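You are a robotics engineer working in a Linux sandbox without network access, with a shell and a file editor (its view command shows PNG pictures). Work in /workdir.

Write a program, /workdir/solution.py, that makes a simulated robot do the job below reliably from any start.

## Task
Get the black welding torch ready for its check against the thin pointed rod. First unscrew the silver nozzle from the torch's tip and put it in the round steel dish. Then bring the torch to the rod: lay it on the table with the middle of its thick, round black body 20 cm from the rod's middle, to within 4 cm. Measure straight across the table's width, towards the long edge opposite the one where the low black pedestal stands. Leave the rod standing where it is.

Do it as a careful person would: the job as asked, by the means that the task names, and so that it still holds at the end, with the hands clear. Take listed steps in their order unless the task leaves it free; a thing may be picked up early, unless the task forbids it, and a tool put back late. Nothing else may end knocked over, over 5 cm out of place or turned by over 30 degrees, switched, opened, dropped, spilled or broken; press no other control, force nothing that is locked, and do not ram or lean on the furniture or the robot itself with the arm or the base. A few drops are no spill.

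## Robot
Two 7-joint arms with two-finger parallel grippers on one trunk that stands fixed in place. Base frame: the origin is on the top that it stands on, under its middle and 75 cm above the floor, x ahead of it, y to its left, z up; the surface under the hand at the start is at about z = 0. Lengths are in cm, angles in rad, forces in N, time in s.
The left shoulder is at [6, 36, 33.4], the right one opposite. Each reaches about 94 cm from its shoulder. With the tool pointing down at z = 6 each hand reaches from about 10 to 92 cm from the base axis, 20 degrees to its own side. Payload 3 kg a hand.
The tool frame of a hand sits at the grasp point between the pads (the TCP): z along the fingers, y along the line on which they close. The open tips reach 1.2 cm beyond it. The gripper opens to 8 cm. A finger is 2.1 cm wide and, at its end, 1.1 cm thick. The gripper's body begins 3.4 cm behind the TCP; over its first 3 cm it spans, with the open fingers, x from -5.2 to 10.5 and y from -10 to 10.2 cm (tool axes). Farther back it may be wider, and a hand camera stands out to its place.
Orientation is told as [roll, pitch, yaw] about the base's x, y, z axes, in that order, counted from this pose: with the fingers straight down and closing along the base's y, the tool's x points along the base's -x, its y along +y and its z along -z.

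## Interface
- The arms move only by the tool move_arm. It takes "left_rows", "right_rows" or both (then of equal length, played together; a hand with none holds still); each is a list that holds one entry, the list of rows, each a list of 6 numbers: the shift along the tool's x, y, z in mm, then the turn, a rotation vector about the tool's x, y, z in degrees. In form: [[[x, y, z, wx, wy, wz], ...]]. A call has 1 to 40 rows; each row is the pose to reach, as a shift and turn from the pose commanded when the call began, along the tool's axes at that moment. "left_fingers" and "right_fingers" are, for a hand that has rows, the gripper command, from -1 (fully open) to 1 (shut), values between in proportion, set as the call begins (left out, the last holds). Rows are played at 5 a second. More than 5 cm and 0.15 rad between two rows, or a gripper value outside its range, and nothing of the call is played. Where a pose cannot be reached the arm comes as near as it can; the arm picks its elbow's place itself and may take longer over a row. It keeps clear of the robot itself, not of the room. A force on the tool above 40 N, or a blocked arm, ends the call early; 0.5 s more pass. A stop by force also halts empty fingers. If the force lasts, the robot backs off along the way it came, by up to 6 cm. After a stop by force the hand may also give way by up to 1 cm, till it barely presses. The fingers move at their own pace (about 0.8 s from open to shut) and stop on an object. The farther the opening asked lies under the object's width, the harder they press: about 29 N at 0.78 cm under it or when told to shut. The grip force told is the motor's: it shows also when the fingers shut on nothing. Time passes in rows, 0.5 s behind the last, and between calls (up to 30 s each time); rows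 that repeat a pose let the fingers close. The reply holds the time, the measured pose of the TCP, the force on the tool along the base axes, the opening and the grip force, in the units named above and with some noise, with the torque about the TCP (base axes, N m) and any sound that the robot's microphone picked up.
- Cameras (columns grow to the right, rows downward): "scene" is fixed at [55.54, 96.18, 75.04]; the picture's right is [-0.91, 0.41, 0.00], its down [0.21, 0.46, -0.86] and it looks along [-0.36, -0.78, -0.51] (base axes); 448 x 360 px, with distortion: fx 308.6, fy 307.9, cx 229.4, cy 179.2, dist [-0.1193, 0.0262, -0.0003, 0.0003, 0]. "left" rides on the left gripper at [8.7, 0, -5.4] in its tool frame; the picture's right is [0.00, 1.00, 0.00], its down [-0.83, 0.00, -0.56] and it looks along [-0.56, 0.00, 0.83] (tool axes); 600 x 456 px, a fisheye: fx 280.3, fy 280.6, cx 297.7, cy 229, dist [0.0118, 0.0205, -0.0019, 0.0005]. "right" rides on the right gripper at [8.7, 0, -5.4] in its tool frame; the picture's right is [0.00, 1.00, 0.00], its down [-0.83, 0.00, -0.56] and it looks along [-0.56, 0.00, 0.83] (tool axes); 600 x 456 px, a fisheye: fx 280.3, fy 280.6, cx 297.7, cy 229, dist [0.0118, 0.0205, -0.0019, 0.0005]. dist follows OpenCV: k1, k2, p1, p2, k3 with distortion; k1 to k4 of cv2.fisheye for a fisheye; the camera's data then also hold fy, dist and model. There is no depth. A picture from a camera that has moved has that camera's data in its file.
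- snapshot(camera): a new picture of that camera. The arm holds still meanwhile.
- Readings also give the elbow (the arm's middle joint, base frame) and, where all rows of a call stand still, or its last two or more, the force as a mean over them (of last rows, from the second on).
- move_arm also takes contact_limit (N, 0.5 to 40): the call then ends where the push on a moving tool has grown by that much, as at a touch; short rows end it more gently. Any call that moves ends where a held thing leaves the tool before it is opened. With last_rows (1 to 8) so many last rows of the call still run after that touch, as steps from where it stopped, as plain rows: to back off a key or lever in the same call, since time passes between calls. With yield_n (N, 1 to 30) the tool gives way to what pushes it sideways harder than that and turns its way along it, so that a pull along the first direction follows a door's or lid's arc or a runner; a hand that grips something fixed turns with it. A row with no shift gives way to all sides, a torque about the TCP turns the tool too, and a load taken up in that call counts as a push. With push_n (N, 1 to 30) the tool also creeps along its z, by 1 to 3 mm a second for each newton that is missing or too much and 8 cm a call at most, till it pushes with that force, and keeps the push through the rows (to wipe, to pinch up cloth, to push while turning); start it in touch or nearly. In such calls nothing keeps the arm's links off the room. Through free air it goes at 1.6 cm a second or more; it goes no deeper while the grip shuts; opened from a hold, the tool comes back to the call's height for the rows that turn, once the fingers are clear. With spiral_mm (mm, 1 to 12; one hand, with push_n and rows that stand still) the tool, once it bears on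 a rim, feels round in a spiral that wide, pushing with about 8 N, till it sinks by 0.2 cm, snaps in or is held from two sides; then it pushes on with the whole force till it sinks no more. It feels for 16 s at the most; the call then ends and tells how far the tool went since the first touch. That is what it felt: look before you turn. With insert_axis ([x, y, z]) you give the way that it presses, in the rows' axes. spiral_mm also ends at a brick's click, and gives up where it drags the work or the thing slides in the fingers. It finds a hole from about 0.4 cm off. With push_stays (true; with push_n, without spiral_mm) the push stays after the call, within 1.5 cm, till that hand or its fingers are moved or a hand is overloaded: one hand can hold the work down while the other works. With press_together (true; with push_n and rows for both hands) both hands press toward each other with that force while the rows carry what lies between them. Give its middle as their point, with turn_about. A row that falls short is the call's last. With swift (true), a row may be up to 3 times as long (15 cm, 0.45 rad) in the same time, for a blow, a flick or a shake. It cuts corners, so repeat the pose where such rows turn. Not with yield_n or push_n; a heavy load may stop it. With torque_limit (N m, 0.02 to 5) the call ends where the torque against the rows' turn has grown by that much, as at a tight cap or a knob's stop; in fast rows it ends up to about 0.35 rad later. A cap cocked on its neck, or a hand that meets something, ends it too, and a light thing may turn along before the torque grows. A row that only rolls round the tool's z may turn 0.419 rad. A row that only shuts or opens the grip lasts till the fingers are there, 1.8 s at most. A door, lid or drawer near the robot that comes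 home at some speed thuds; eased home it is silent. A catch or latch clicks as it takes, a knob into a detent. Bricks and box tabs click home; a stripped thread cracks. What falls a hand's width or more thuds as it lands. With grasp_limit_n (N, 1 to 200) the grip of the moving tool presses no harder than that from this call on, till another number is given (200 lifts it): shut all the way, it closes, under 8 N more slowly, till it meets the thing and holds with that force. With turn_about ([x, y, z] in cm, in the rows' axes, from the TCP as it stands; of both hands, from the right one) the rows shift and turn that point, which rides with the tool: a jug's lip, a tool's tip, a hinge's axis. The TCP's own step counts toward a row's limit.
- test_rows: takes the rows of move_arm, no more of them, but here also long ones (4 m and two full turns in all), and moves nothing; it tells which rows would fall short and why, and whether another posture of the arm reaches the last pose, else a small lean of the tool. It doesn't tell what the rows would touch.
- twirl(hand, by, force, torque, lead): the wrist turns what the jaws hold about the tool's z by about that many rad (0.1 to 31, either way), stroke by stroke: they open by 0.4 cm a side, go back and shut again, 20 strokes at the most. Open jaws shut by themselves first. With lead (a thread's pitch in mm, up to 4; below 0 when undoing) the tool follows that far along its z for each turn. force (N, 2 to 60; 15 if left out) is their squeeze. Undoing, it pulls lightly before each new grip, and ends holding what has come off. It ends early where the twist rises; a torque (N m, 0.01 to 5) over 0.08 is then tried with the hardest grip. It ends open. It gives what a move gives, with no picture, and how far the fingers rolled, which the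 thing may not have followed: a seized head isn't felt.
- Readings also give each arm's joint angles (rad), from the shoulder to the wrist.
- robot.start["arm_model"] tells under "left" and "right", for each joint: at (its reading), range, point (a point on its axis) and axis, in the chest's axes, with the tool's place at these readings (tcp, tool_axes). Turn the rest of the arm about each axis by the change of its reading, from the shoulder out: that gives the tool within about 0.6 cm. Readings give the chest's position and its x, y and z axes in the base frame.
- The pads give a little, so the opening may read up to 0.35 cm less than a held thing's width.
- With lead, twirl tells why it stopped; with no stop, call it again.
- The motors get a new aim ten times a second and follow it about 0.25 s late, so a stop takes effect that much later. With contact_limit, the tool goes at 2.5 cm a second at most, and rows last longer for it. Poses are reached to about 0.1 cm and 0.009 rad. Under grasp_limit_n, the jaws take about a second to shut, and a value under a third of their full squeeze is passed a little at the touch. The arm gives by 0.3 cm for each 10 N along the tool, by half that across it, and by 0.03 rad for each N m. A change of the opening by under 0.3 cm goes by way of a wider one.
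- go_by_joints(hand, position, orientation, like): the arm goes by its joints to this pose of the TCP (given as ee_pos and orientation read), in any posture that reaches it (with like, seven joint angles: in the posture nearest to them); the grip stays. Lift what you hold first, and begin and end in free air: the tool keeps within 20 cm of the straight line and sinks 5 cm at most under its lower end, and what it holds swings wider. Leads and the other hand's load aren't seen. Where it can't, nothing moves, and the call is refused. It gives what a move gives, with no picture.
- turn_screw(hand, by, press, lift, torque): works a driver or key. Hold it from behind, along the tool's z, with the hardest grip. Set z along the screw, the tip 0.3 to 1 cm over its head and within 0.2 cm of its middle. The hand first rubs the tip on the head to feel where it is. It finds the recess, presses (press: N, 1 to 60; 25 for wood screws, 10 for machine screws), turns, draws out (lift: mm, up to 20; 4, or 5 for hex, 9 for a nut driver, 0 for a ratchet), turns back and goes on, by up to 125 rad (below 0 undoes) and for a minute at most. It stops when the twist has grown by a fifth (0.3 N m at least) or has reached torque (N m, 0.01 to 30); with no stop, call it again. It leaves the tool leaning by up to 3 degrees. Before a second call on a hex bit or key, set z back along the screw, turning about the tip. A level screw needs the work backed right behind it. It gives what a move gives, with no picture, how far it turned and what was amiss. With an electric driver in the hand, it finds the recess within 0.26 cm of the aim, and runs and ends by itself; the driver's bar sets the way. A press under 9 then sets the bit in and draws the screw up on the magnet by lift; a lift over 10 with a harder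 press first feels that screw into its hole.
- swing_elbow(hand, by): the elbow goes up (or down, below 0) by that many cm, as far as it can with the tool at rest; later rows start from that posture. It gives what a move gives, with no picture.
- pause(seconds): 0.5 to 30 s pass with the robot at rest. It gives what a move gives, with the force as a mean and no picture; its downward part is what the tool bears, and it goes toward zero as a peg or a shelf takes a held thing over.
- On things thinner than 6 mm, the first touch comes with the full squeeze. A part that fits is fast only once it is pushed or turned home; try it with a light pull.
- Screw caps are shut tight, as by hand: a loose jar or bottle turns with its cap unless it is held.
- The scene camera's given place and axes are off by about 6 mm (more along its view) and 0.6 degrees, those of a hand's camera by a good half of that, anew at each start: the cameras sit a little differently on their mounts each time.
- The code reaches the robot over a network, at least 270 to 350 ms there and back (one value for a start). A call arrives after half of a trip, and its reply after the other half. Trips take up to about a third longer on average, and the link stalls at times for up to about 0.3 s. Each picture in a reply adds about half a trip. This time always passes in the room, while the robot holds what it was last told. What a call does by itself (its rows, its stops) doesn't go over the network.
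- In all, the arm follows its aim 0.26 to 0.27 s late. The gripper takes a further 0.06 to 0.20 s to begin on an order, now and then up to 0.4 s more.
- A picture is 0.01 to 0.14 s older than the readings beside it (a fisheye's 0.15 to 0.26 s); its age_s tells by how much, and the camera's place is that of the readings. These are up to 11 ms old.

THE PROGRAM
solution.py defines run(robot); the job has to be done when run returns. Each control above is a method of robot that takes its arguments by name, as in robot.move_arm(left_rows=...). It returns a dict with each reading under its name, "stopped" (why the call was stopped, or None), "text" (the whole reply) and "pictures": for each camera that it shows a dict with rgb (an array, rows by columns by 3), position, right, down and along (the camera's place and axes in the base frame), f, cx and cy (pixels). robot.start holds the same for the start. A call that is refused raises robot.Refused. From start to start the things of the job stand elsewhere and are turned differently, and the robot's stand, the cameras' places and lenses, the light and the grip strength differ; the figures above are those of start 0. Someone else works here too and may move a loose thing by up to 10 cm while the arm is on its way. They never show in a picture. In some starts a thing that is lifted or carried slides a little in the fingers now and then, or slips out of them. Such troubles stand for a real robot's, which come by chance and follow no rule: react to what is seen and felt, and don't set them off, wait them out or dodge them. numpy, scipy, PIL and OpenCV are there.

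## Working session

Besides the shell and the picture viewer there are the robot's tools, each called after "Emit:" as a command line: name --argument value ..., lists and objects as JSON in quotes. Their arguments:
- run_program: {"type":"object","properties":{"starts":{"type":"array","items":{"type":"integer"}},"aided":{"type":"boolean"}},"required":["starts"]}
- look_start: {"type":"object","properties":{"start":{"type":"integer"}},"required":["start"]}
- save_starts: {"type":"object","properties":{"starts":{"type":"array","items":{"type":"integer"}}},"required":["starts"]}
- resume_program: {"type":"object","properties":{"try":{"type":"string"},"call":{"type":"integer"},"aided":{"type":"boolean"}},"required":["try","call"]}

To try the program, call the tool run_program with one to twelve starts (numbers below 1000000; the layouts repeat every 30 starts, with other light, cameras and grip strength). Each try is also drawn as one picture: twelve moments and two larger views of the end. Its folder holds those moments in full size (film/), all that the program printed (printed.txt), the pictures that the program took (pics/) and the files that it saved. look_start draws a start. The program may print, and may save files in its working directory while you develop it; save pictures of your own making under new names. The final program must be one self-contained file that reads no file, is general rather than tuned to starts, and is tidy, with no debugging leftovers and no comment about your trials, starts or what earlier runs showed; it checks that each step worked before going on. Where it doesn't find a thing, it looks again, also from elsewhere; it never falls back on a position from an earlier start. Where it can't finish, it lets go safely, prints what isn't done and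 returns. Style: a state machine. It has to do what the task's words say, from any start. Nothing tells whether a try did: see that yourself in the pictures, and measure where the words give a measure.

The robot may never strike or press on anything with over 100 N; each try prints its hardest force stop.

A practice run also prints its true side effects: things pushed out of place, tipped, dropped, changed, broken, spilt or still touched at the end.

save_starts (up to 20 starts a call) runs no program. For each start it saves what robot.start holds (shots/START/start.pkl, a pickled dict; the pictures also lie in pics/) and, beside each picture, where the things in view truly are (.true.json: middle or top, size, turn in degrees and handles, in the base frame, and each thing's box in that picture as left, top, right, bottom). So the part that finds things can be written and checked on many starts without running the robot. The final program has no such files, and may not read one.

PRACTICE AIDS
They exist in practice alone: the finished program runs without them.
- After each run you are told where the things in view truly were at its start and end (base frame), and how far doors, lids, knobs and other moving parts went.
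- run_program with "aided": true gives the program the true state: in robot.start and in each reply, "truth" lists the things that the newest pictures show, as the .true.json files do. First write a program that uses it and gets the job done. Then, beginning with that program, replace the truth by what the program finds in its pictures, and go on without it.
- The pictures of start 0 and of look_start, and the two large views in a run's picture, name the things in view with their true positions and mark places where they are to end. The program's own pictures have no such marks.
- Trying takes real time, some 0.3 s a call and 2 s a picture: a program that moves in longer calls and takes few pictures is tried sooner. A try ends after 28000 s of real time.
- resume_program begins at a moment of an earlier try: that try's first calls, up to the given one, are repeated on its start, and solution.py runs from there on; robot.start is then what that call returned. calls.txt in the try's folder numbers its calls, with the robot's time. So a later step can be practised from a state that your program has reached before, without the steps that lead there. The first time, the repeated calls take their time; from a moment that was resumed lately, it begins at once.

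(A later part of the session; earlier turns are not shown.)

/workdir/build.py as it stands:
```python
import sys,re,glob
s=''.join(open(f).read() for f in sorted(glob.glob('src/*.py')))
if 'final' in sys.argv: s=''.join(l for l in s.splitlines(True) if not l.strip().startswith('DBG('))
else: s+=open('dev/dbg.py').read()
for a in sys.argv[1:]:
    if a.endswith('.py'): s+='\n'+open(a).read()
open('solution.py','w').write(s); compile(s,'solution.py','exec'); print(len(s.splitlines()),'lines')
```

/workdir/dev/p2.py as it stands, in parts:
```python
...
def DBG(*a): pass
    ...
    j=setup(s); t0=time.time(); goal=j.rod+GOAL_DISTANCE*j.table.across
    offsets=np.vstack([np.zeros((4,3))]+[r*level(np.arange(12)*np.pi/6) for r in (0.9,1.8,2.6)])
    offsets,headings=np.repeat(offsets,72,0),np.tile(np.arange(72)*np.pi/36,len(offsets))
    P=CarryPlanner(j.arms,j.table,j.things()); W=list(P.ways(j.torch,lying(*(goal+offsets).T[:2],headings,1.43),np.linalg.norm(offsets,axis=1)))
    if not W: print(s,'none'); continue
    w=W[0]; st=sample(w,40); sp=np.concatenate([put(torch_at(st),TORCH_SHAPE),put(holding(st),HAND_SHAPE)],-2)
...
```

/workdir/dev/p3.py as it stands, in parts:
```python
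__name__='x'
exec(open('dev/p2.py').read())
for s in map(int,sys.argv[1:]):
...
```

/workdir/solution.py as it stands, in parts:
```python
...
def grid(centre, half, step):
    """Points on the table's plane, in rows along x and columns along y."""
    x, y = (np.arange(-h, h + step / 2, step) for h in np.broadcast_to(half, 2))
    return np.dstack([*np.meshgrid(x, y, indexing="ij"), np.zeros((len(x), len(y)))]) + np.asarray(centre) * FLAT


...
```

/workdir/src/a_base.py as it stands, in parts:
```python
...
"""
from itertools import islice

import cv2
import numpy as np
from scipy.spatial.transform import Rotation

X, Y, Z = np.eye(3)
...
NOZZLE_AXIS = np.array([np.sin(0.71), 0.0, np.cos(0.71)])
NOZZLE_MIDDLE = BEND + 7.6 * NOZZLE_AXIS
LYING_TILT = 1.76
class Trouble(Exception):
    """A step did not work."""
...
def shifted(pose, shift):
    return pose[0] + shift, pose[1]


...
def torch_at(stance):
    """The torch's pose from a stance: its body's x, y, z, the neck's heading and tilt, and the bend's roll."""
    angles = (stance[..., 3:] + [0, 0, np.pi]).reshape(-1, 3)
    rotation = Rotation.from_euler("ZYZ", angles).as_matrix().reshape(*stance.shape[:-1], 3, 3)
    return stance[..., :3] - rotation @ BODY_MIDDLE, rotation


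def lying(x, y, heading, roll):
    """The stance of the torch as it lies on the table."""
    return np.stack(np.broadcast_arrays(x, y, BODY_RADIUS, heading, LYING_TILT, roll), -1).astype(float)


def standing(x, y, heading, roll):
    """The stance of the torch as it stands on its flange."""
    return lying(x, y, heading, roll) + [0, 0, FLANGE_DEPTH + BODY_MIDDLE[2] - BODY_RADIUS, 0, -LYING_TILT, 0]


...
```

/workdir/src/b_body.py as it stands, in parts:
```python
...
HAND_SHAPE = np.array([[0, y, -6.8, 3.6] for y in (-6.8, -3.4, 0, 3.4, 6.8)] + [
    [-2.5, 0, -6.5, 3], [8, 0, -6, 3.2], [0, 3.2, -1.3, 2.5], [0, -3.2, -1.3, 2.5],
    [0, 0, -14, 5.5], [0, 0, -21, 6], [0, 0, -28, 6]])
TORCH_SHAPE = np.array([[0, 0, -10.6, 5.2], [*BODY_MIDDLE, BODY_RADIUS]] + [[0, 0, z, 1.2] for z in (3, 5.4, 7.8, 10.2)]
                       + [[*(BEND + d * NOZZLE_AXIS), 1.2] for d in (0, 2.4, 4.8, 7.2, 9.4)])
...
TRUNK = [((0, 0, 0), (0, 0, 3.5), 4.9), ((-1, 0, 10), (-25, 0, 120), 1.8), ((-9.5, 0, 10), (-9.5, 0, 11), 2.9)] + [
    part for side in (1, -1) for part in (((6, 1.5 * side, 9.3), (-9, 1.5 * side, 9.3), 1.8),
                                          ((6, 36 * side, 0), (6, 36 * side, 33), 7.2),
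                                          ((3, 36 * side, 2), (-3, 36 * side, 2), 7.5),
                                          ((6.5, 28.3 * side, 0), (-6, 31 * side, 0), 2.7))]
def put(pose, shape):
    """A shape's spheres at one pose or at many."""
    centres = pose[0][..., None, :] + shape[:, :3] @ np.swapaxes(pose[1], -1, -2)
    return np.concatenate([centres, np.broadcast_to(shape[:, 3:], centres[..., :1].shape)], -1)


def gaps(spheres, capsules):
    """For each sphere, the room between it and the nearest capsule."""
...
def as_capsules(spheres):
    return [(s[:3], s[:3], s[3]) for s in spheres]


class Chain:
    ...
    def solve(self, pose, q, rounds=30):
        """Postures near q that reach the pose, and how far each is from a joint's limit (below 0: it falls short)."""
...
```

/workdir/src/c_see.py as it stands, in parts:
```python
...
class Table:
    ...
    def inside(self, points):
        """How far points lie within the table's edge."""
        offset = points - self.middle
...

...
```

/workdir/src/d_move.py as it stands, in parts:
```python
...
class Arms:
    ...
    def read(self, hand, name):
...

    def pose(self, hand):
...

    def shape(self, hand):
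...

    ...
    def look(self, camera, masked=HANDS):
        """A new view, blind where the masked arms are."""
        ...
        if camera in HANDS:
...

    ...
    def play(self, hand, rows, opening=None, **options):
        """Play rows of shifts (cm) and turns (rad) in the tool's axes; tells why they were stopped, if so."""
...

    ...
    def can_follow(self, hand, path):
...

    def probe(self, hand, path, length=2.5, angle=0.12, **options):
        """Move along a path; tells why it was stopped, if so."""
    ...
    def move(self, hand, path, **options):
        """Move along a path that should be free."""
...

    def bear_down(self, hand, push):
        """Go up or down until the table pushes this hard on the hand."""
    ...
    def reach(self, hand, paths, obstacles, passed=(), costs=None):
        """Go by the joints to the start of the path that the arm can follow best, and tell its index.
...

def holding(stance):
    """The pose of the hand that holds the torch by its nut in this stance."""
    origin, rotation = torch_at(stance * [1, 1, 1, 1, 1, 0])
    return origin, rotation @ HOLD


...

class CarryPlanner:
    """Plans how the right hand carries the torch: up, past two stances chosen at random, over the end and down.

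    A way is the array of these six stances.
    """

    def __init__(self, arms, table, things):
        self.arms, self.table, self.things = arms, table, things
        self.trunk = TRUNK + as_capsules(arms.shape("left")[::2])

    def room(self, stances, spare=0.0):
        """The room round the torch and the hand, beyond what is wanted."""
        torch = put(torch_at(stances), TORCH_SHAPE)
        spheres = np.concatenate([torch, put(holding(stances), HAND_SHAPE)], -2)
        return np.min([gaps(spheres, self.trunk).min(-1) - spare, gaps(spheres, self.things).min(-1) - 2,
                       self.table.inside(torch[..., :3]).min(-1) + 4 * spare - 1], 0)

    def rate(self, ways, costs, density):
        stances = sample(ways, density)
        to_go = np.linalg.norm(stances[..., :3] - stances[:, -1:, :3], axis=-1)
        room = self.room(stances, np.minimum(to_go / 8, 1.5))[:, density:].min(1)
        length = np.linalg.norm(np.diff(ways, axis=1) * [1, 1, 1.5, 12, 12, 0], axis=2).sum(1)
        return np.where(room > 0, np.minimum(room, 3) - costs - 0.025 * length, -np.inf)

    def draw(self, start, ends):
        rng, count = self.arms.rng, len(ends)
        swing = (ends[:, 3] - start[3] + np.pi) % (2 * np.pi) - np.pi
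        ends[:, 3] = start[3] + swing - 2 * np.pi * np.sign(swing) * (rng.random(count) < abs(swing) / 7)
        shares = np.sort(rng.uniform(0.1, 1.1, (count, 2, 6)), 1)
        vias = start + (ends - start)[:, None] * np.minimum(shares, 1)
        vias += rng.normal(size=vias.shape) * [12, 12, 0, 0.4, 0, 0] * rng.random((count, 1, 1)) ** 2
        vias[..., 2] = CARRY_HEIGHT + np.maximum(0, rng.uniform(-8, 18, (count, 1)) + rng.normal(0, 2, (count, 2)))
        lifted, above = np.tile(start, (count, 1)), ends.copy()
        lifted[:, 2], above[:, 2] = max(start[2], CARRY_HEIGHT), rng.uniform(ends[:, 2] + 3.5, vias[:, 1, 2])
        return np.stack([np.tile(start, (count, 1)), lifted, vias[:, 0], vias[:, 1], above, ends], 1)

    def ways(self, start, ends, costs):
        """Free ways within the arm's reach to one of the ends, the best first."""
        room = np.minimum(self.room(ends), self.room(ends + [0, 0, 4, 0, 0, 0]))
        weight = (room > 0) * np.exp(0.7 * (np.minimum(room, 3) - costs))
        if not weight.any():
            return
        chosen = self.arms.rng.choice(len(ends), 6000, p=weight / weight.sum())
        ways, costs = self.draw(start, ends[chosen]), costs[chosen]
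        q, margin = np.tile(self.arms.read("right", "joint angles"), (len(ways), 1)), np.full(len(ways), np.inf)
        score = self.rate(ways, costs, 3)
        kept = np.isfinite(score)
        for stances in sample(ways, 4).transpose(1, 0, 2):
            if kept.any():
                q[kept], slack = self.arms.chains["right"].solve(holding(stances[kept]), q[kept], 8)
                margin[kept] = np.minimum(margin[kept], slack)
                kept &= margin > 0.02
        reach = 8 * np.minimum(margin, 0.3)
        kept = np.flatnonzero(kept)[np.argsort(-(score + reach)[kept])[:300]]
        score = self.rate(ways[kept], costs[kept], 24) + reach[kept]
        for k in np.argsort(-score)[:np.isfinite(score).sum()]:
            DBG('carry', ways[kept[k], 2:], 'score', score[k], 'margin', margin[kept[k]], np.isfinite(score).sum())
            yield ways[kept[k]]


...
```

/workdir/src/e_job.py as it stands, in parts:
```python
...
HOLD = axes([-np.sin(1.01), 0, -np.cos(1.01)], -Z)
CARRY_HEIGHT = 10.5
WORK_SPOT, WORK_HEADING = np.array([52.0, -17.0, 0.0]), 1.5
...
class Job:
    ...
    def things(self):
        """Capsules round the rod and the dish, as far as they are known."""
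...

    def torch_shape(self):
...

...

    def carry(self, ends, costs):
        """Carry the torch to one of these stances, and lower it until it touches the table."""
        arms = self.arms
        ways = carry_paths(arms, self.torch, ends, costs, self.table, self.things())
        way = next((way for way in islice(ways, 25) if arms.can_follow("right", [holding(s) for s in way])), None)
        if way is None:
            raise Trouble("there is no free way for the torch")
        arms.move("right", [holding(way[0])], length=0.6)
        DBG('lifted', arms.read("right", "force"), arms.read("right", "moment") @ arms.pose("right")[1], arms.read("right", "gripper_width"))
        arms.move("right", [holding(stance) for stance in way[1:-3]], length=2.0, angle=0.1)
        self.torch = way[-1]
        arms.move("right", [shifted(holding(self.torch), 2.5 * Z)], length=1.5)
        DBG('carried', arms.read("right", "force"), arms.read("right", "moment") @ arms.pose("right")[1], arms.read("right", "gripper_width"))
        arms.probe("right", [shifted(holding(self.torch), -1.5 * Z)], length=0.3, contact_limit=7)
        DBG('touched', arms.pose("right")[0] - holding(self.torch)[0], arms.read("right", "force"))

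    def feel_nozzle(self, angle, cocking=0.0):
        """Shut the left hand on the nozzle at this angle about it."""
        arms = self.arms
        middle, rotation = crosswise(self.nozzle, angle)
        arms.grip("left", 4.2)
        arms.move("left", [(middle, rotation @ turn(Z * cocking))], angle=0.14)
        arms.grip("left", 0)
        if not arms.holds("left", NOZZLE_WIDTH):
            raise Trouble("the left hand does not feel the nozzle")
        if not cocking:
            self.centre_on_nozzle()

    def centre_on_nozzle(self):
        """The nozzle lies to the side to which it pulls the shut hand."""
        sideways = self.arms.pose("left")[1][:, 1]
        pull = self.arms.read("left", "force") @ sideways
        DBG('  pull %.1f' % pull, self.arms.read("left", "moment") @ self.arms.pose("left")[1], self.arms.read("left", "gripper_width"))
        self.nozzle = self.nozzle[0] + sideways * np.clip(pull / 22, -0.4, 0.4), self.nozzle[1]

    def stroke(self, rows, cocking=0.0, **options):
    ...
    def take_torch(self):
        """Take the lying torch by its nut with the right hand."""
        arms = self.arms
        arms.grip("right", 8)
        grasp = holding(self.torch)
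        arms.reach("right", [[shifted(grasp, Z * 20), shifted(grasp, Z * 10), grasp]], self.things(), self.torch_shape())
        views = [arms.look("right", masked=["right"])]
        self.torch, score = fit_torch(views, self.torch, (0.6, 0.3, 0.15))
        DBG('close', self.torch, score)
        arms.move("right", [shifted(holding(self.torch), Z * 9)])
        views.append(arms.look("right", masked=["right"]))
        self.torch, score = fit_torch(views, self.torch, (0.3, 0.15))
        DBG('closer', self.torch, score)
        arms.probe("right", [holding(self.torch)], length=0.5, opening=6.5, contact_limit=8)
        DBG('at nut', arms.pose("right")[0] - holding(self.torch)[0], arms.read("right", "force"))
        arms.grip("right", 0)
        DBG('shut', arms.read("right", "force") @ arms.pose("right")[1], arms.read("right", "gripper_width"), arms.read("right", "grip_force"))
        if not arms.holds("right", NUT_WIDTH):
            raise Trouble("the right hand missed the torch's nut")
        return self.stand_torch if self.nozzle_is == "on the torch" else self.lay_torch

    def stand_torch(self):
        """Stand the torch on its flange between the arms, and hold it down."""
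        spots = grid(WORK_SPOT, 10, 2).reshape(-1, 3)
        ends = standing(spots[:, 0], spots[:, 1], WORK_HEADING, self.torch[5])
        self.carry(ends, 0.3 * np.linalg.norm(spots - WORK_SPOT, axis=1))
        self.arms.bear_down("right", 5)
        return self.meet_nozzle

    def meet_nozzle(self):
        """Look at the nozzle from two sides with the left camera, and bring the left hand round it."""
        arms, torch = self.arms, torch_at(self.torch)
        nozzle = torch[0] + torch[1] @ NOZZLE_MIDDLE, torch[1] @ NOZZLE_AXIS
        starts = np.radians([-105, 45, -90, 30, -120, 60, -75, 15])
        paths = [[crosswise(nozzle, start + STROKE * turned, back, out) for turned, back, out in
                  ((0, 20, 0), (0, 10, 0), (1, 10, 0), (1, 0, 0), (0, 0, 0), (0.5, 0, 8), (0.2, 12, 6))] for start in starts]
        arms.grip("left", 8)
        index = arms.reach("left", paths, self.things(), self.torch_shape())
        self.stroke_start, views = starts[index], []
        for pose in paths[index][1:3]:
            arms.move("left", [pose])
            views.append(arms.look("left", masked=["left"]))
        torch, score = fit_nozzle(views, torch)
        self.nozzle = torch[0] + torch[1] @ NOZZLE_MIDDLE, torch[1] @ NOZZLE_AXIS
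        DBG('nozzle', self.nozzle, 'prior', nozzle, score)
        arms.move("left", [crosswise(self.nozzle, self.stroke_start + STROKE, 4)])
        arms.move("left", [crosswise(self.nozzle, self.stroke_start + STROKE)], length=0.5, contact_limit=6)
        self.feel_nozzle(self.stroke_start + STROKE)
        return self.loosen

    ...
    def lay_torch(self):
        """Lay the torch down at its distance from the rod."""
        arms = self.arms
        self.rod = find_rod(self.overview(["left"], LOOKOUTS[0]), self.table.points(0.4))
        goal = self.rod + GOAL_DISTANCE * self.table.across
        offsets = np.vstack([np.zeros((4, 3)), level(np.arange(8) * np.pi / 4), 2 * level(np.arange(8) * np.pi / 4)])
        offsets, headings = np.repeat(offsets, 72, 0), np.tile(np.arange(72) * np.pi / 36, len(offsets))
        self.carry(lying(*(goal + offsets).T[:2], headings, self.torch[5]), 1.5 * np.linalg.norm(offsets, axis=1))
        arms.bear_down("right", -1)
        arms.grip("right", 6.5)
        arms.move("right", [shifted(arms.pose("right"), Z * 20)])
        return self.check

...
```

```bash
cd /workdir && python3 - <<'E'
s=open('src/d_move.py').read()
s=s[:s.index('class CarryPlanner')]+'''class CarryPlanner:
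    """Plans how the right hand carries the torch, by breeding ways that are drawn at random.

    A way is an array of stances: the start, one above it, three in free air, one just over the end, and the end.
    """

    def __init__(self, arms, table, things, start, cost):
        self.arms, self.table, self.things, self.start, self.cost = arms, table, things, start, cost
        self.trunk = TRUNK + as_capsules(arms.shape("left")[::2])
        self.columns = [(a, a + Z * 60, radius) for a, _, radius in things]

    def room(self, stances, spare=0.0):
        """The room round the torch and the hand beyond what is wanted; the torch is not to pass over things."""
        torch, hand = put(torch_at(stances), TORCH_SHAPE), put(holding(stances), HAND_SHAPE)
        return np.min([gaps(np.concatenate([torch, hand], -2), self.trunk).min(-1) - spare,
                       gaps(torch, self.columns).min(-1) - 1, gaps(hand, self.things).min(-1) - 1,
                       self.table.inside(torch[..., :3]).min(-1) + 4 * spare - 1], 0)

    def rate(self, ways, density):
        """Each way's score, and whether it is free and within the arm's reach."""
        stances = sample(ways, density)[:, density:]
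        to_go = np.linalg.norm(stances[..., :3] - ways[:, -1:, :3], axis=-1)
        room = self.room(stances, np.minimum(to_go / 8, 1.5))
        q, margin = np.tile(self.arms.read("right", "joint angles"), (len(ways), 1)), np.inf
        for station in sample(ways[:, 1:-1], 3).transpose(1, 0, 2):
            q, slack = self.arms.chains["right"].solve(holding(station), q, 8)
            margin = np.minimum(margin, slack)
        length = np.linalg.norm(np.diff(ways, axis=1) * [1, 1, 3, 12, 12, 0], axis=2).sum(1)
        crowding = 3 * np.exp(-np.clip(room.min(1), -1.5, None)) - room.min(1) * 0.1 + 3 * np.exp(-np.maximum(room, 0) / 3).mean(1)
        strain = 6 * np.exp(-8 * np.maximum(margin, 0)) - 30 * np.minimum(margin, 0)
        return -crowding - strain - 0.025 * length - self.cost(ways[:, -1]), (room.min(1) > 0) & (margin > 0.02)

    def complete(self, free, ends):
        """The ways through these free stances to these ends."""
        start = np.broadcast_to(self.start, ends.shape)
        lifted = np.maximum(start, [-np.inf, -np.inf, CARRY_HEIGHT, -np.inf, -np.inf, -np.inf])
        ways = np.stack([start, lifted, *free.transpose(1, 0, 2), ends + [0, 0, 1, 0, 0, 0], ends], 1)
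        ways[:, 2:4, 2] = np.maximum(ways[:, 2:4, 2], CARRY_HEIGHT)
        ways[:, 2:4, 4] = np.clip(ways[:, 2:4, 4], 0, LYING_TILT)
        ways[:, 4, 2], ways[:, 4, 4] = np.maximum(ways[:, 4, 2], ends[:, 2] + 3.5), ends[:, 4]
        return ways

    def draw(self, goal, count):
        rng = self.arms.rng
        ends = goal + rng.uniform(-1, 1, (20 * count, 6)) * [8, 8, 0, np.pi, 0, 0] * rng.random((20 * count, 6)) ** [1, 1, 0, 0, 0, 0]
        merit = np.minimum(self.room(ends), 1) * 3 - self.cost(ends) + rng.gumbel(size=len(ends))
        ends = ends[np.argsort(-merit)[:count]]
        swing = (ends[:, 3] - self.start[3] + np.pi) % (2 * np.pi) - np.pi
        ends[:, 3] = self.start[3] + swing - 2 * np.pi * np.sign(swing) * (rng.random(count) < abs(swing) / 7)
        shares = np.minimum(np.sort(rng.uniform(0.1, 1.1, (count, 3, 6)), 1) + [[0], [0], [1]], 1)
        free = self.start + (ends - self.start)[:, None] * shares
        free += rng.normal(size=free.shape) * [20, 20, 10, 0.6, 0, 0] * [[1], [1], [0.2]] * rng.random((count, 1, 1))
        return self.complete(free, ends)

    def plan(self, goal):
        """Free ways within the arm's reach that end near the goal, the best first."""
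        rng, ways = self.arms.rng, self.draw(goal, 1500)
        for scale in (1, 1, 1, 0.7, 0.7, 0.5, 0.5, 0.3):
            parents = ways[np.argsort(-self.rate(ways, 5)[0])[:25]]
            ways = np.repeat(parents, 14, 0)
            noise = rng.normal(size=ways.shape) * scale * (rng.random(ways.shape) < 0.4)
            free = ways[:, 2:5] + noise[:, 2:5] * [5, 5, 4, 0.3, 0.3, 0] * [[1], [1], [0.4]]
            ways = np.vstack([parents, self.complete(free, ways[:, -1] + noise[:, -1] * [0.7, 0.7, 0, 0.12, 0, 0])])
        score, good = self.rate(ways, 20)
        DBG('carry', ways[score.argmax(), 2:5, :5], ways[score.argmax(), -1], 'score', score.max(), good.sum())
        return [ways[k] for k in np.argsort(-score) if good[k]]


def sample(ways, density):
    """So many stances on each leg of the ways."""
    shares = np.arange(1, density + 1)[:, None] / density
    stances = ways[..., :-1, None, :] + np.diff(ways, axis=-2)[..., None, :] * shares
    return stances.reshape(*ways.shape[:-2], -1, 6)
'''
open('src/d_move.py','w').write(s)
s=open('dev/p2.py').read()
a=s.index("    offsets=np.vstack"); b=s.index("    if not W")
s=s[:a]+"    P=CarryPlanner(j.arms,j.table,j.things(),j.torch,lambda e:0.4*np.linalg.norm(e[:,:2]-goal[:2],axis=1)**2); W=P.plan(lying(*goal[:2],0,1.43))\n"+s[b:]
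open('dev/p2.py','w').write(s)
E
(python3 dev/p2.py $(seq 0 14) > /tmp/a.txt 2>&1 &  python3 dev/p2.py $(seq 15 29) > /tmp/b.txt 2>&1; wait); cat /tmp/a.txt /tmp/b.txt
```

```text
0 8 goal [  1.36 -20.04] off [-0.12 -0.62] head 13 z 10 trunk 2.2 things 1.3 margin 0.01 t 7.1
1 375 goal [14.   7.8] off [ 0.31 -0.12] head -59 z 11 trunk 3.5 things 4.5 margin 0.32 t 6.6
2 374 goal [13.1 -3. ] off [ 0.92 -0.26] head 79 z 10 trunk 2.2 things 3.5 margin 0.61 t 6.6
3 372 goal [ 10.4 -13.8] off [0.17 0.4 ] head 47 z 13 trunk 1.8 things 2.6 margin 0.47 t 6.9
4 326 goal [11.5 -5.4] off [ 1.11 -0.33] head 56 z 15 trunk 1.8 things 2.8 margin 0.60 t 6.7
5 336 goal [10.  2.] off [2.31 0.49] head -79 z 11 trunk 0.5 things 2.7 margin 0.18 t 7.0
6 367 goal [11.  4.] off [1.31 0.8 ] head -66 z 11 trunk 1.2 things 2.2 margin 0.27 t 7.2
7 375 goal [18.  3.] off [ 0.26 -0.06] head -74 z 10 trunk 5.6 things 6.7 margin 0.25 t 6.5
8 374 goal [ 11. -12.] off [0.14 0.57] head 48 z 11 trunk 2.1 things 2.9 margin 0.54 t 7.1
9 359 goal [ 8.8 14.4] off [-0.65  0.13] head -36 z 11 trunk 1.7 things 2.1 margin 0.38 t 7.1
10 359 goal [20. -2.] off [-0.22 -0.22] head -66 z 10 trunk 5.4 things 6.0 margin 0.20 t 7.4
11 364 goal [18. -1.] off [0.51 0.22] head -63 z 10 trunk 4.0 things 4.6 margin 0.23 t 7.2
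12 296 goal [  5.8 -13.5] off [-0.29  0.19] head 26 z 15 trunk 1.0 things 1.8 margin 0.28 t 7.8
13 361 goal [12.4 22. ] off [-0.3  -1.29] head -23 z 11 trunk 0.6 things 1.9 margin 0.54 t 6.6
14 374 goal [14. -2.] off [ 0.27 -0.21] head 87 z 11 trunk 2.3 things 3.6 margin 0.61 t 6.8
15 332 goal [27. 12.] off [ 0.11 -0.17] head -86 z 10 trunk 9.7 things 10.6 margin 0.46 t 7.1
16 365 goal [20.2 -8.2] off [-0.06 -0.21] head 70 z 12 trunk 6.4 things 4.8 margin 0.61 t 7.0
17 none
18 none
19 375 goal [21.8  6. ] off [ 0.13 -0.13] head 78 z 11 trunk 7.7 things 7.5 margin 0.32 t 7.1
20 375 goal [19.  3.] off [0.09 0.14] head -76 z 11 trunk 6.5 things 6.9 margin 0.27 t 7.2
21 373 goal [19.  4.] off [ 0.26 -0.15] head -78 z 10 trunk 5.8 things 6.7 margin 0.28 t 7.3
22 none
23 373 goal [22.  9.] off [0.21 0.01] head -77 z 11 trunk 6.8 things 8.3 margin 0.38 t 7.4
24 366 goal [24. 11.] off [-0.19 -0.18] head -78 z 10 trunk 8.1 things 8.9 margin 0.38 t 7.3
25 358 goal [27.7  5. ] off [-0.21  0.25] head -89 z 10 trunk 10.0 things 10.6 margin 0.34 t 7.1
26 340 goal [9. 6.] off [1.06 0.7 ] head -57 z 12 trunk 0.7 things 2.0 margin 0.28 t 7.6
27 363 goal [15.4 -7.8] off [-0.18 -0.54] head -26 z 12 trunk 0.9 things 1.8 margin 0.27 t 7.3
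28 373 goal [ 9.8 11.4] off [ 0.15 -0.24] head -45 z 10 trunk 1.4 things 2.3 margin 0.33 t 7.0
29 44 goal [ 4.9 12.1] off [ 0.04 -0.05] head 142 z 18 trunk 0.6 things 1.8 margin 0.40 t 6.6
```

```bash
cd /workdir && python3 - <<'E'
s=open('src/d_move.py').read()
a=s.index('class CarryPlanner'); b=s.index('def sample(')
s=s[:a]+'''class CarryPlanner:
    """Plans how the right hand carries the torch, by breeding ways that are drawn at random.

    A way is an array of stances: the start, one above it, three in free air, one just over the end, and the end.
    """

    def __init__(self, arms, table, things, start, cost):
        self.arms, self.table, self.things, self.start, self.cost = arms, table, things, start, cost
        self.trunk = TRUNK + as_capsules(arms.shape("left")[::2])

    def room(self, stances, spare=0.0):
        """The room round the torch and the hand, beyond what is wanted."""
        torch = put(torch_at(stances), TORCH_SHAPE)
        spheres = np.concatenate([torch, put(holding(stances), HAND_SHAPE)], -2)
        return np.min([gaps(spheres, self.trunk).min(-1) - spare, gaps(spheres, self.things).min(-1) - 1,
                       self.table.inside(torch[..., :3]).min(-1) + 4 * spare - 1], 0)

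    def rate(self, ways, density):
        """Each way's score, and whether it is free and within the arm's reach."""
        stances = sample(ways[:, 1:], density)
        to_go = np.linalg.norm(stances[..., :3] - ways[:, -1:, :3], axis=-1)
        room = self.room(stances, np.minimum(to_go / 8, 1.5))
        tightest = room.min(1)
        crowding = 3 * np.exp(-np.maximum(tightest, 0)) - 4 * np.minimum(tightest, 0) + 3 * np.exp(-abs(room) / 3).mean(1)
        over_things = gaps(put(torch_at(stances), TORCH_SHAPE[::3]) * [1, 1, 0, 1], self.things).min((1, 2)) < 0
        q, margin = np.tile(self.arms.read("right", "joint angles"), (len(ways), 1)), np.inf
        for station in sample(ways[:, 1:-1], 3).transpose(1, 0, 2):
            q, slack = self.arms.chains["right"].solve(holding(station), q, 8)
            margin = np.minimum(margin, slack)
        strain = 6 * np.exp(-8 * np.maximum(margin, 0)) - 30 * np.minimum(margin, 0)
        length = np.linalg.norm(np.diff(ways, axis=1) * [1, 1, 2, 12, 12, 0], axis=2).sum(1)
        return -crowding - over_things - strain - 0.025 * length - self.cost(ways[:, -1]), (tightest > 0) & (margin > 0.02)

    def complete(self, free, ends):
        """The ways through these free stances to these ends."""
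        start = np.broadcast_to(self.start, ends.shape)
        ways = np.stack([start, start, *free.transpose(1, 0, 2), ends + [0, 0, 1, 0, 0, 0], ends], 1)
        ways[:, 1:4, 2] = np.maximum(ways[:, 1:4, 2], CARRY_HEIGHT)
        ways[:, 2:4, 4] = np.clip(ways[:, 2:4, 4], 0, LYING_TILT)
        ways[:, 4, 2], ways[:, 4, 4] = np.maximum(ways[:, 4, 2], ends[:, 2] + 3.5), ends[:, 4]
        return ways

    def draw(self, goal, count):
        rng, many = self.arms.rng, 10 * count
        ends = goal + rng.uniform(-1, 1, (many, 6)) * [12, 12, 0, np.pi, 0, 0] * rng.random((many, 1)) ** [2, 2, 0, 0, 0, 0]
        merit = np.minimum(self.room(ends), 1) * 3 - self.cost(ends) + rng.gumbel(size=many)
        ends = ends[np.argsort(-merit)[:count]]
        swing = (ends[:, 3] - self.start[3] + np.pi) % (2 * np.pi) - np.pi
        ends[:, 3] = self.start[3] + swing - 2 * np.pi * np.sign(swing) * (rng.random(count) < abs(swing) / 7)
        shares = np.minimum(np.sort(rng.uniform(0.1, 1.1, (count, 3, 6)), 1) + [[0], [0], [1]], 1)
        free = self.start + (ends - self.start)[:, None] * shares
        free += rng.normal(size=free.shape) * [20, 20, 15, 0.6, 0, 0] * [[1], [1], [0.3]] * rng.random((count, 1, 1))
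        return self.complete(free, ends)

    def select(self, ways, score, count, alike):
        """The best ways, with no more than so many alike in their end's heading."""
        ways = ways[np.argsort(-score)]
        kind = np.round(ways[:, -1, 3] / 0.6)
        return ways[np.tril(kind == kind[:, None]).sum(1) <= alike][:count]

    def plan(self, goal):
        """Free ways within the arm's reach that end near the goal, the best first."""
        rng, ways = self.arms.rng, self.draw(goal, 2000)
        for scale, count in zip(np.linspace(1.2, 0.3, 10), np.linspace(28, 10, 10).astype(int)):
            parents = self.select(ways, self.rate(ways, 5)[0], count, 4)
            ways = np.repeat(parents, 330 // count, 0)
            noise = rng.normal(size=ways.shape) * scale * (rng.random(ways.shape) < 0.35)
            free = ways[:, 2:5] + noise[:, 2:5] * [5, 5, 4, 0.3, 0.3, 0] * [[1], [1], [0.5]]
            ways = np.vstack([parents, self.complete(free, ways[:, -1] + noise[:, -1] * [0.7, 0.7, 0, 0.12, 0, 0])])
        score, good = self.rate(ways, 20)
        DBG('carry', ways[score.argmax(), 2:5, :5], ways[score.argmax(), -1], 'score', score.max(), good.sum())
        return self.select(ways[good], score[good], 8, 3)


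'''+s[b:]
open('src/d_move.py','w').write(s)
s=open('dev/p2.py').read()
s=s.replace("if not W:","if not len(W):")
open('dev/p2.py','w').write(s)
E
(python3 dev/p2.py $(seq 0 14) > /tmp/a.txt 2>&1 &  python3 dev/p2.py $(seq 15 29) > /tmp/b.txt 2>&1; wait); cat /tmp/a.txt /tmp/b.txt
```

```text
0 6 goal [  1.36 -20.04] off [-0.38  0.52] head 162 z 37 trunk 1.6 things 11.1 margin 0.24 t 8.5
1 8 goal [14.   7.8] off [ 0.09 -0.17] head -59 z 10 trunk 3.4 things 4.2 margin 0.34 t 7.6
2 8 goal [13.1 -3. ] off [ 0.78 -0.21] head 72 z 12 trunk 2.1 things 5.5 margin 0.61 t 7.6
3 8 goal [ 10.4 -13.8] off [0.14 0.44] head 46 z 11 trunk 1.8 things 2.7 margin 0.47 t 7.6
4 8 goal [11.5 -5.4] off [ 0.31 -0.68] head 61 z 16 trunk 1.4 things 2.4 margin 0.61 t 7.6
5 6 goal [10.  2.] off [2.62 0.56] head -74 z 13 trunk 0.8 things 2.6 margin 0.21 t 7.4
6 8 goal [11.  4.] off [1.36 0.62] head -65 z 11 trunk 1.2 things 3.2 margin 0.25 t 7.6
7 8 goal [18.  3.] off [0.17 0.14] head 79 z 13 trunk 4.7 things 4.4 margin 0.30 t 7.3
8 8 goal [ 11. -12.] off [-0.21  0.13] head 47 z 12 trunk 2.0 things 2.9 margin 0.51 t 7.4
9 8 goal [ 8.8 14.4] off [-0.55 -0.29] head -37 z 11 trunk 1.5 things 2.3 margin 0.39 t 7.3
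10 8 goal [20. -2.] off [ 0.26 -0.18] head 85 z 14 trunk 6.1 things 3.8 margin 0.26 t 7.5
11 8 goal [18. -1.] off [0.19 0.13] head 76 z 11 trunk 5.0 things 4.0 margin 0.23 t 7.2
12 6 goal [  5.8 -13.5] off [-0.28  0.18] head 26 z 21 trunk 1.0 things 1.9 margin 0.31 t 7.1
13 8 goal [12.4 22. ] off [-0.43 -0.06] head 27 z 14 trunk 1.9 things 2.1 margin 0.50 t 7.1
14 8 goal [14. -2.] off [ 0.46 -0.06] head 84 z 12 trunk 2.4 things 4.7 margin 0.60 t 7.3
15 8 goal [27. 12.] off [-0.    0.07] head 82 z 11 trunk 8.3 things 6.5 margin 0.49 t 8.5
16 8 goal [20.2 -8.2] off [-0.07 -0.17] head 71 z 24 trunk 6.2 things 4.9 margin 0.52 t 7.8
17 8 goal [12. -5.] off [ 0.99 -0.04] head 66 z 14 trunk 1.8 things 2.9 margin 0.61 t 7.6
18 8 goal [10. -3.] off [ 1.88 -0.96] head 72 z 25 trunk 0.5 things 1.7 margin 0.43 t 8.2
19 8 goal [21.8  6. ] off [-0.01  0.03] head 82 z 11 trunk 6.9 things 5.5 margin 0.37 t 8.2
20 8 goal [19.  3.] off [ 0.41 -0.36] head 82 z 10 trunk 5.4 things 5.0 margin 0.19 t 7.3
21 8 goal [19.  4.] off [0.03 0.04] head 79 z 16 trunk 5.6 things 4.9 margin 0.33 t 7.8
22 8 goal [ 2.6 10.4] off [-0.17  1.51] head 22 z 19 trunk 0.6 things 1.8 margin 0.42 t 7.4
23 8 goal [22.  9.] off [ 0.15 -0.19] head 79 z 11 trunk 7.0 things 6.0 margin 0.42 t 7.5
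24 8 goal [24. 11.] off [-0.03  0.02] head -78 z 10 trunk 8.1 things 7.0 margin 0.45 t 7.8
25 8 goal [27.7  5. ] off [-0.22  0.06] head 87 z 13 trunk 10.3 things 6.0 margin 0.47 t 7.5
26 8 goal [9. 6.] off [0.79 0.98] head -53 z 12 trunk 0.8 things 1.7 margin 0.29 t 7.2
27 8 goal [15.4 -7.8] off [ 0.3  -0.01] head 71 z 23 trunk 2.1 things 3.3 margin 0.46 t 7.5
28 8 goal [ 9.8 11.4] off [ 0.2  -0.12] head -45 z 12 trunk 1.4 things 2.3 margin 0.39 t 7.2
29 8 goal [ 4.9 12.1] off [-0.39  0.73] head 25 z 22 trunk 1.2 things 2.1 margin 0.52 t 7.2
```

```bash
cd /workdir && python3 - <<'E'
s=open('src/e_job.py').read()
a=s.index('    def carry('); b=s.index('    def feel_nozzle')
s=s[:a]+'''    def carry(self, goal, cost):
        """Carry the torch to a stance near the goal, and lower it until it touches the table."""
        arms = self.arms
        planner = CarryPlanner(arms, self.table, self.things(), self.torch, cost)
        ways = (way for _ in range(3) for way in planner.plan(goal))
        way = next((way for way in ways if arms.can_follow("right", [holding(s) for s in sample(way, 6)])), None)
        if way is None:
            raise Trouble("there is no free way for the torch")
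        arms.move("right", hand_path(way[:2]), length=0.6)
        DBG('lifted', arms.read("right", "force"), arms.read("right", "moment") @ arms.pose("right")[1], arms.read("right", "gripper_width"))
        arms.move("right", hand_path(way[1:5]))
        DBG('carried', arms.read("right", "force"), arms.read("right", "moment") @ arms.pose("right")[1], arms.read("right", "gripper_width"))
        DBG(arms.look("right") and 0)
        self.torch = way[-1]
        arms.probe("right", [holding(way[5]), shifted(holding(self.torch), -1.5 * Z)], length=0.3, contact_limit=7)
        DBG('touched', arms.pose("right")[0] - holding(self.torch)[0], arms.read("right", "force"))

'''+s[b:]
s=s.replace('''        grasp = holding(self.torch)
        arms.reach("right", [[shifted(grasp, Z * 20), shifted(grasp, Z * 10), grasp]], self.things(), self.torch_shape())
''','''        arms.reach("right", [[holding(self.torch, *away) for away in ((20, 7), (9, 0), (0, 0))]], self.things(), self.torch_shape())
''').replace('[shifted(holding(self.torch), Z * 9)]','[holding(self.torch, 9)]')
a=s.index('        spots = grid(WORK_SPOT'); b=s.index('        self.arms.bear_down("right", 5)')
s=s[:a]+'''        goal = standing(*WORK_SPOT[:2], WORK_HEADING, self.torch[5])
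        self.carry(goal, lambda ends: 0.3 * np.linalg.norm((ends - goal)[:, :2], axis=1) + 20 * (1 - np.cos(ends[:, 3] - goal[3])))
'''+s[b:]
a=s.index('        offsets = np.vstack'); b=s.index('        arms.bear_down("right", -1)')
s=s[:a]+'''        self.carry(lying(*goal[:2], 0, self.torch[5]), lambda ends: 0.45 * ((ends[:, :2] - goal[:2]) ** 2).sum(1))
'''+s[b:]
s=s.replace('''            self.centre_on_nozzle()
            if count >= 7 and not arms.play("left", [[0.2 * k, 0, 0, 0, 0, 0] for k in range(1, 11)], contact_limit=4):
                break
''','''            self.centre_on_nozzle()
            self.nozzle = self.nozzle[0] + 0.035 * self.nozzle[1], self.nozzle[1]
            if count >= 7:
                before = arms.pose("left")[0]
                arms.play("left", [[0.2 * k, 0, 0, 0, 0, 0] for k in range(1, 8)], contact_limit=4)
                DBG('  drawn', (arms.pose("left")[0] - before) @ self.nozzle[1], arms.read("left", "force") @ arms.pose("left")[1])
                if (arms.pose("left")[0] - before) @ self.nozzle[1] > 0.7:
                    break
''')
s=s.replace("        self.nozzle = torch[0] + torch[1] @ NOZZLE_MIDDLE, torch[1] @ NOZZLE_AXIS\n","        self.nozzle = torch[0] + torch[1] @ (NOZZLE_MIDDLE + 0.2 * NOZZLE_AXIS), torch[1] @ NOZZLE_AXIS\n")
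open('src/e_job.py','w').write(s)
s=open('src/d_move.py').read()
s=s.replace('''def holding(stance):
    """The pose of the hand that holds the torch by its nut in this stance."""
    origin, rotation = torch_at(stance * [1, 1, 1, 1, 1, 0])
    return origin, rotation @ HOLD
''','''def holding(stance, off=0.0, along=0.0):
    """The pose of the hand that holds the torch by its nut in this stance, or is so far off it and along its neck."""
    origin, rotation = torch_at(stance * [1, 1, 1, 1, 1, 0])
    return origin + rotation @ [off, 0, along], rotation @ HOLD


def hand_path(way):
    """The poses, in short steps, of the hand that takes the torch along a way of stances."""
    counts = np.ceil(np.linalg.norm(np.diff(way, axis=0) / [2, 2, 2, 0.1, 0.1, 1], axis=1) + 0.01).astype(int)
    return [holding(stance) for k, count in enumerate(counts) for stance in sample(way[k:k + 2], count)]
''')
open('src/d_move.py','w').write(s)
E
sed -i 's/^from itertools import islice$//' src/a_base.py && python3 - <<'E'
s=open('/workdir/src/a_base.py').read().replace('"""\n\n\nimport cv2','"""\nimport cv2'); open('/workdir/src/a_base.py','w').write(s)
E
cd /workdir && python3 build.py && head -12 solution.py
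```

```text
991 lines
"""Unscrew the welding torch's nozzle, put it in the dish and lay the torch down by the rod.

Lengths are in cm, angles in rad, forces in N, all in the base frame unless said otherwise.
A pose is a pair (position, rotation matrix).
"""
import cv2
import numpy as np
from scipy.spatial.transform import Rotation

X, Y, Z = np.eye(3)
FLAT = np.array([1.0, 1.0, 0.0])
HANDS = ("left", "right")
```

Emit:
run_program --starts '[0,5,6,7,8,9]' --aided true

```text
start 0: the program ran to its end; ended at 286 s after 143 calls; force stops 0; side effects: torch is still touched; picture: runs/052_start0/film.png
truly, at the start (base frame, cm): welding torch middle [48.3, -3.2, 3.9], turned 26.0 degrees; gas nozzle middle [34.1, 4.6, 1.1], turned 26.0 degrees; steel parts dish middle [20.8, 23.2, 2.1], turned 100.0 degrees; welding table top top [7.1, 7.1, 0.0], turned -45.0 degrees
truly, at the end (base frame, cm): welding torch middle [55.0, -17.3, 15.0], turned -9.0 degrees; gas nozzle middle [20.3, 26.4, 2.4], turned -104.0 degrees; steel parts dish middle [20.8, 23.2, 2.1], turned 100.0 degrees; welding table top top [7.1, 7.1, 0.0], turned -45.0 degrees; thin pointed rod middle [15.5, -5.9, 6.9], turned -33.0 degrees
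EXC Trouble('there is no free way for the torch')
  TROUBLE there is no free way for the torch

start 5: the program ran to its end; ended at 293 s after 144 calls; force stops 0; side effects: none; picture: runs/052_start5/film.png
truly, at the start (base frame, cm): welding torch middle [51.9, -21.4, 3.9], turned -19.0 degrees; gas nozzle middle [47.4, -5.9, 1.1], turned -19.0 degrees; steel parts dish middle [57.5, 8.6, 2.1], turned -80.0 degrees; welding table top top [30.0, 15.0, 0.0], turned -90.0 degrees; contact tip middle [55.0, 8.2, 1.7], turned 10.0 degrees; contact tip middle [56.7, 8.5, 1.7], turned 15.0 degrees; contact tip middle [58.4, 8.8, 1.7], turned 20.0 degrees; contact tip middle [60.1, 9.1, 1.7], turned 25.0 degrees; thin pointed rod middle [29.7, 2.1, 6.9], turned -78.0 degrees
truly, at the end (base frame, cm): welding torch middle [10.9, -5.2, 3.8], turned 152.0 degrees; gas nozzle middle [58.0, 5.1, 2.4], turned -80.0 degrees; steel parts dish middle [57.7, 8.2, 2.1], turned -81.0 degrees; welding table top top [30.0, 15.0, 0.0], turned -90.0 degrees; thin pointed rod middle [29.7, 2.1, 6.9], turned -78.0 degrees; contact tip middle [58.6, 8.3, 1.7], turned 19.0 degrees; contact tip middle [60.2, 8.6, 1.7], turned 24.0 degrees; contact tip middle [56.9, 8.1, 1.7], turned 14.0 degrees; contact tip middle [55.2, 7.8, 1.7], turned 9.0 degrees
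== check call 141 t 291.1
    check [12.    3.43  4.9  -1.4   1.76  2.24] 0.5 [29.8  2.2  0. ] [2.2  1.23 4.9 ]

start 6: the program ran to its end; ended at 223 s after 102 calls; force stops 0; side effects: torch is still touched; torch/cap is still touched; dish is still touched; picture: runs/052_start6/film.png
truly, at the start (base frame, cm): welding torch middle [51.9, -26.4, 3.9], turned -19.0 degrees; gas nozzle middle [47.4, -10.9, 1.1], turned -19.0 degrees; steel parts dish middle [43.0, 18.5, 2.1], turned 103.0 degrees; welding table top top [30.0, 10.0, 0.0], turned -90.0 degrees; contact tip middle [45.4, 19.1, 1.7], turned -167.0 degrees; contact tip middle [43.8, 18.7, 1.7], turned -162.0 degrees; contact tip middle [42.1, 18.3, 1.7], turned -157.0 degrees; contact tip middle [40.5, 17.9, 1.7], turned -152.0 degrees; thin pointed rod middle [31.1, 4.1, 6.9], turned -78.0 degrees
truly, at the end (base frame, cm): welding torch middle [55.5, -18.2, 15.1], turned -13.0 degrees; gas nozzle middle [44.0, 14.8, 3.8], turned -75.0 degrees; steel parts dish middle [43.0, 18.5, 2.1], turned 103.0 degrees; welding table top top [30.0, 10.0, 0.0], turned -90.0 degrees; contact tip middle [43.8, 18.7, 1.7], turned -162.0 degrees; contact tip middle [42.1, 18.3, 1.7], turned -157.0 degrees; contact tip middle [45.4, 19.1, 1.7], turned -167.0 degrees; contact tip middle [40.5, 17.9, 1.7], turned -152.0 degrees; thin pointed rod middle [31.1, 4.1, 6.9], turned -78.0 degrees
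EXC Trouble("the left arm was stopped: stopped in row 11 (left hand): the force on the tool changed by as much as was asked; the commanded pose now lies on the row's line, as far along as the tool got")
  TROUBLE the left arm was stopped: stopped in row 11 (left hand): the force on the tool changed by as much as was asked; the comm

start 7: the program ran to its end; ended at 217 s after 102 calls; force stops 0; side effects: torch is still touched; torch/cap is still touched; dish is still touched; picture: runs/052_start7/film.png
truly, at the start (base frame, cm): welding torch middle [51.9, -26.4, 3.9], turned -19.0 degrees; gas nozzle middle [47.4, -10.9, 1.1], turned -19.0 degrees; steel parts dish middle [55.3, 32.3, 2.1], turned 152.0 degrees; contact tip middle [54.1, 30.0, 1.7], turned -103.0 degrees; contact tip middle [54.9, 31.5, 1.7], turned -108.0 degrees; contact tip middle [55.7, 33.0, 1.7], turned -113.0 degrees; contact tip middle [56.5, 34.5, 1.7], turned -118.0 degrees; thin pointed rod middle [37.5, 3.0, 6.9], turned -78.0 degrees
truly, at the end (base frame, cm): welding torch middle [55.5, -18.1, 15.0], turned -15.0 degrees; gas nozzle middle [52.0, 34.2, 3.6], turned -30.0 degrees; steel parts dish middle [55.3, 32.3, 2.1], turned 152.0 degrees; welding table top top [30.0, 10.0, 0.0], turned -90.0 degrees; contact tip middle [54.9, 31.5, 1.7], turned -108.0 degrees; contact tip middle [55.7, 33.0, 1.7], turned -113.0 degrees; contact tip middle [54.1, 30.0, 1.7], turned -103.0 degrees; contact tip middle [56.5, 34.5, 1.7], turned -118.0 degrees; thin pointed rod middle [37.5, 3.0, 6.9], turned -78.0 degrees
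EXC Trouble("the left arm was stopped: stopped in row 12 (left hand): the force on the tool changed by as much as was asked; the commanded pose now lies on the row's line, as far along as the tool got")
  TROUBLE the left arm was stopped: stopped in row 12 (left hand): the force on the tool changed by as much as was asked; the comm

start 8: the program ran to its end; ended at 209 s after 102 calls; force stops 0; side effects: torch is still touched; torch/cap is still touched; dish is still touched; picture: runs/052_start8/film.png
truly, at the start (base frame, cm): welding torch middle [51.9, -21.4, 3.9], turned -19.0 degrees; gas nozzle middle [47.4, -5.9, 1.1], turned -19.0 degrees; steel parts dish middle [42.9, 43.0, 2.1], turned 178.0 degrees; welding table top top [30.0, 15.0, 0.0], turned -90.0 degrees; thin pointed rod middle [31.0, -11.7, 6.9], turned -78.0 degrees; contact tip middle [42.8, 40.4, 1.7], turned -77.0 degrees; contact tip middle [42.9, 42.1, 1.7], turned -82.0 degrees; contact tip middle [42.9, 43.8, 1.7], turned -87.0 degrees; contact tip middle [43.0, 45.5, 1.7], turned -92.0 degrees
truly, at the end (base frame, cm): welding torch middle [55.5, -16.9, 14.9], turned -14.0 degrees; gas nozzle middle [46.7, 42.5, 4.1], turned -5.0 degrees; steel parts dish middle [42.9, 43.0, 2.1], turned 178.0 degrees; welding table top top [30.0, 15.0, 0.0], turned -90.0 degrees; contact tip middle [42.9, 42.1, 1.7], turned -82.0 degrees; contact tip middle [42.9, 43.8, 1.7], turned -87.0 degrees; contact tip middle [42.8, 40.4, 1.7], turned -77.0 degrees; contact tip middle [43.0, 45.5, 1.7], turned -92.0 degrees; thin pointed rod middle [31.0, -11.7, 6.9], turned -78.0 degrees
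EXC Trouble("the left arm was stopped: stopped in row 12 (left hand): the force on the tool changed by as much as was asked; the commanded pose now lies on the row's line, as far along as the tool got")
  TROUBLE the left arm was stopped: stopped in row 12 (left hand): the force on the tool changed by as much as was asked; the comm

start 9: the program ran to its end; ended at 65 s after 29 calls; force stops 0; side effects: torch is still touched; picture: runs/052_start9/film.png
truly, at the start (base frame, cm): welding torch middle [51.9, -26.4, 3.9], turned -19.0 degrees; gas nozzle middle [47.4, -10.9, 1.1], turned -19.0 degrees; steel parts dish middle [60.2, 2.4, 2.1], turned -84.0 degrees; welding table top top [30.0, 10.0, 0.0], turned -90.0 degrees; contact tip middle [62.8, 2.7, 1.7], turned 21.0 degrees; contact tip middle [61.1, 2.5, 1.7], turned 16.0 degrees; contact tip middle [59.4, 2.3, 1.7], turned 11.0 degrees; contact tip middle [57.7, 2.1, 1.7], turned 6.0 degrees
truly, at the end (base frame, cm): welding torch middle [55.5, -17.8, 14.8], turned -11.0 degrees; gas nozzle middle [57.3, -18.1, 31.1], turned -11.0 degrees; steel parts dish middle [60.2, 2.4, 2.1], turned -84.0 degrees; welding table top top [30.0, 10.0, 0.0], turned -90.0 degrees; contact tip middle [57.7, 2.1, 1.7], turned 6.0 degrees; contact tip middle [59.4, 2.3, 1.7], turned 11.0 degrees; contact tip middle [61.1, 2.5, 1.7], turned 16.0 degrees; contact tip middle [62.8, 2.7, 1.7], turned 21.0 degrees; thin pointed rod middle [28.8, 14.4, 6.9], turned -78.0 degrees
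EXC Trouble("the right hand's load does not come to rest on the table")
  TROUBLE the right hand's load does not come to rest on the table
```

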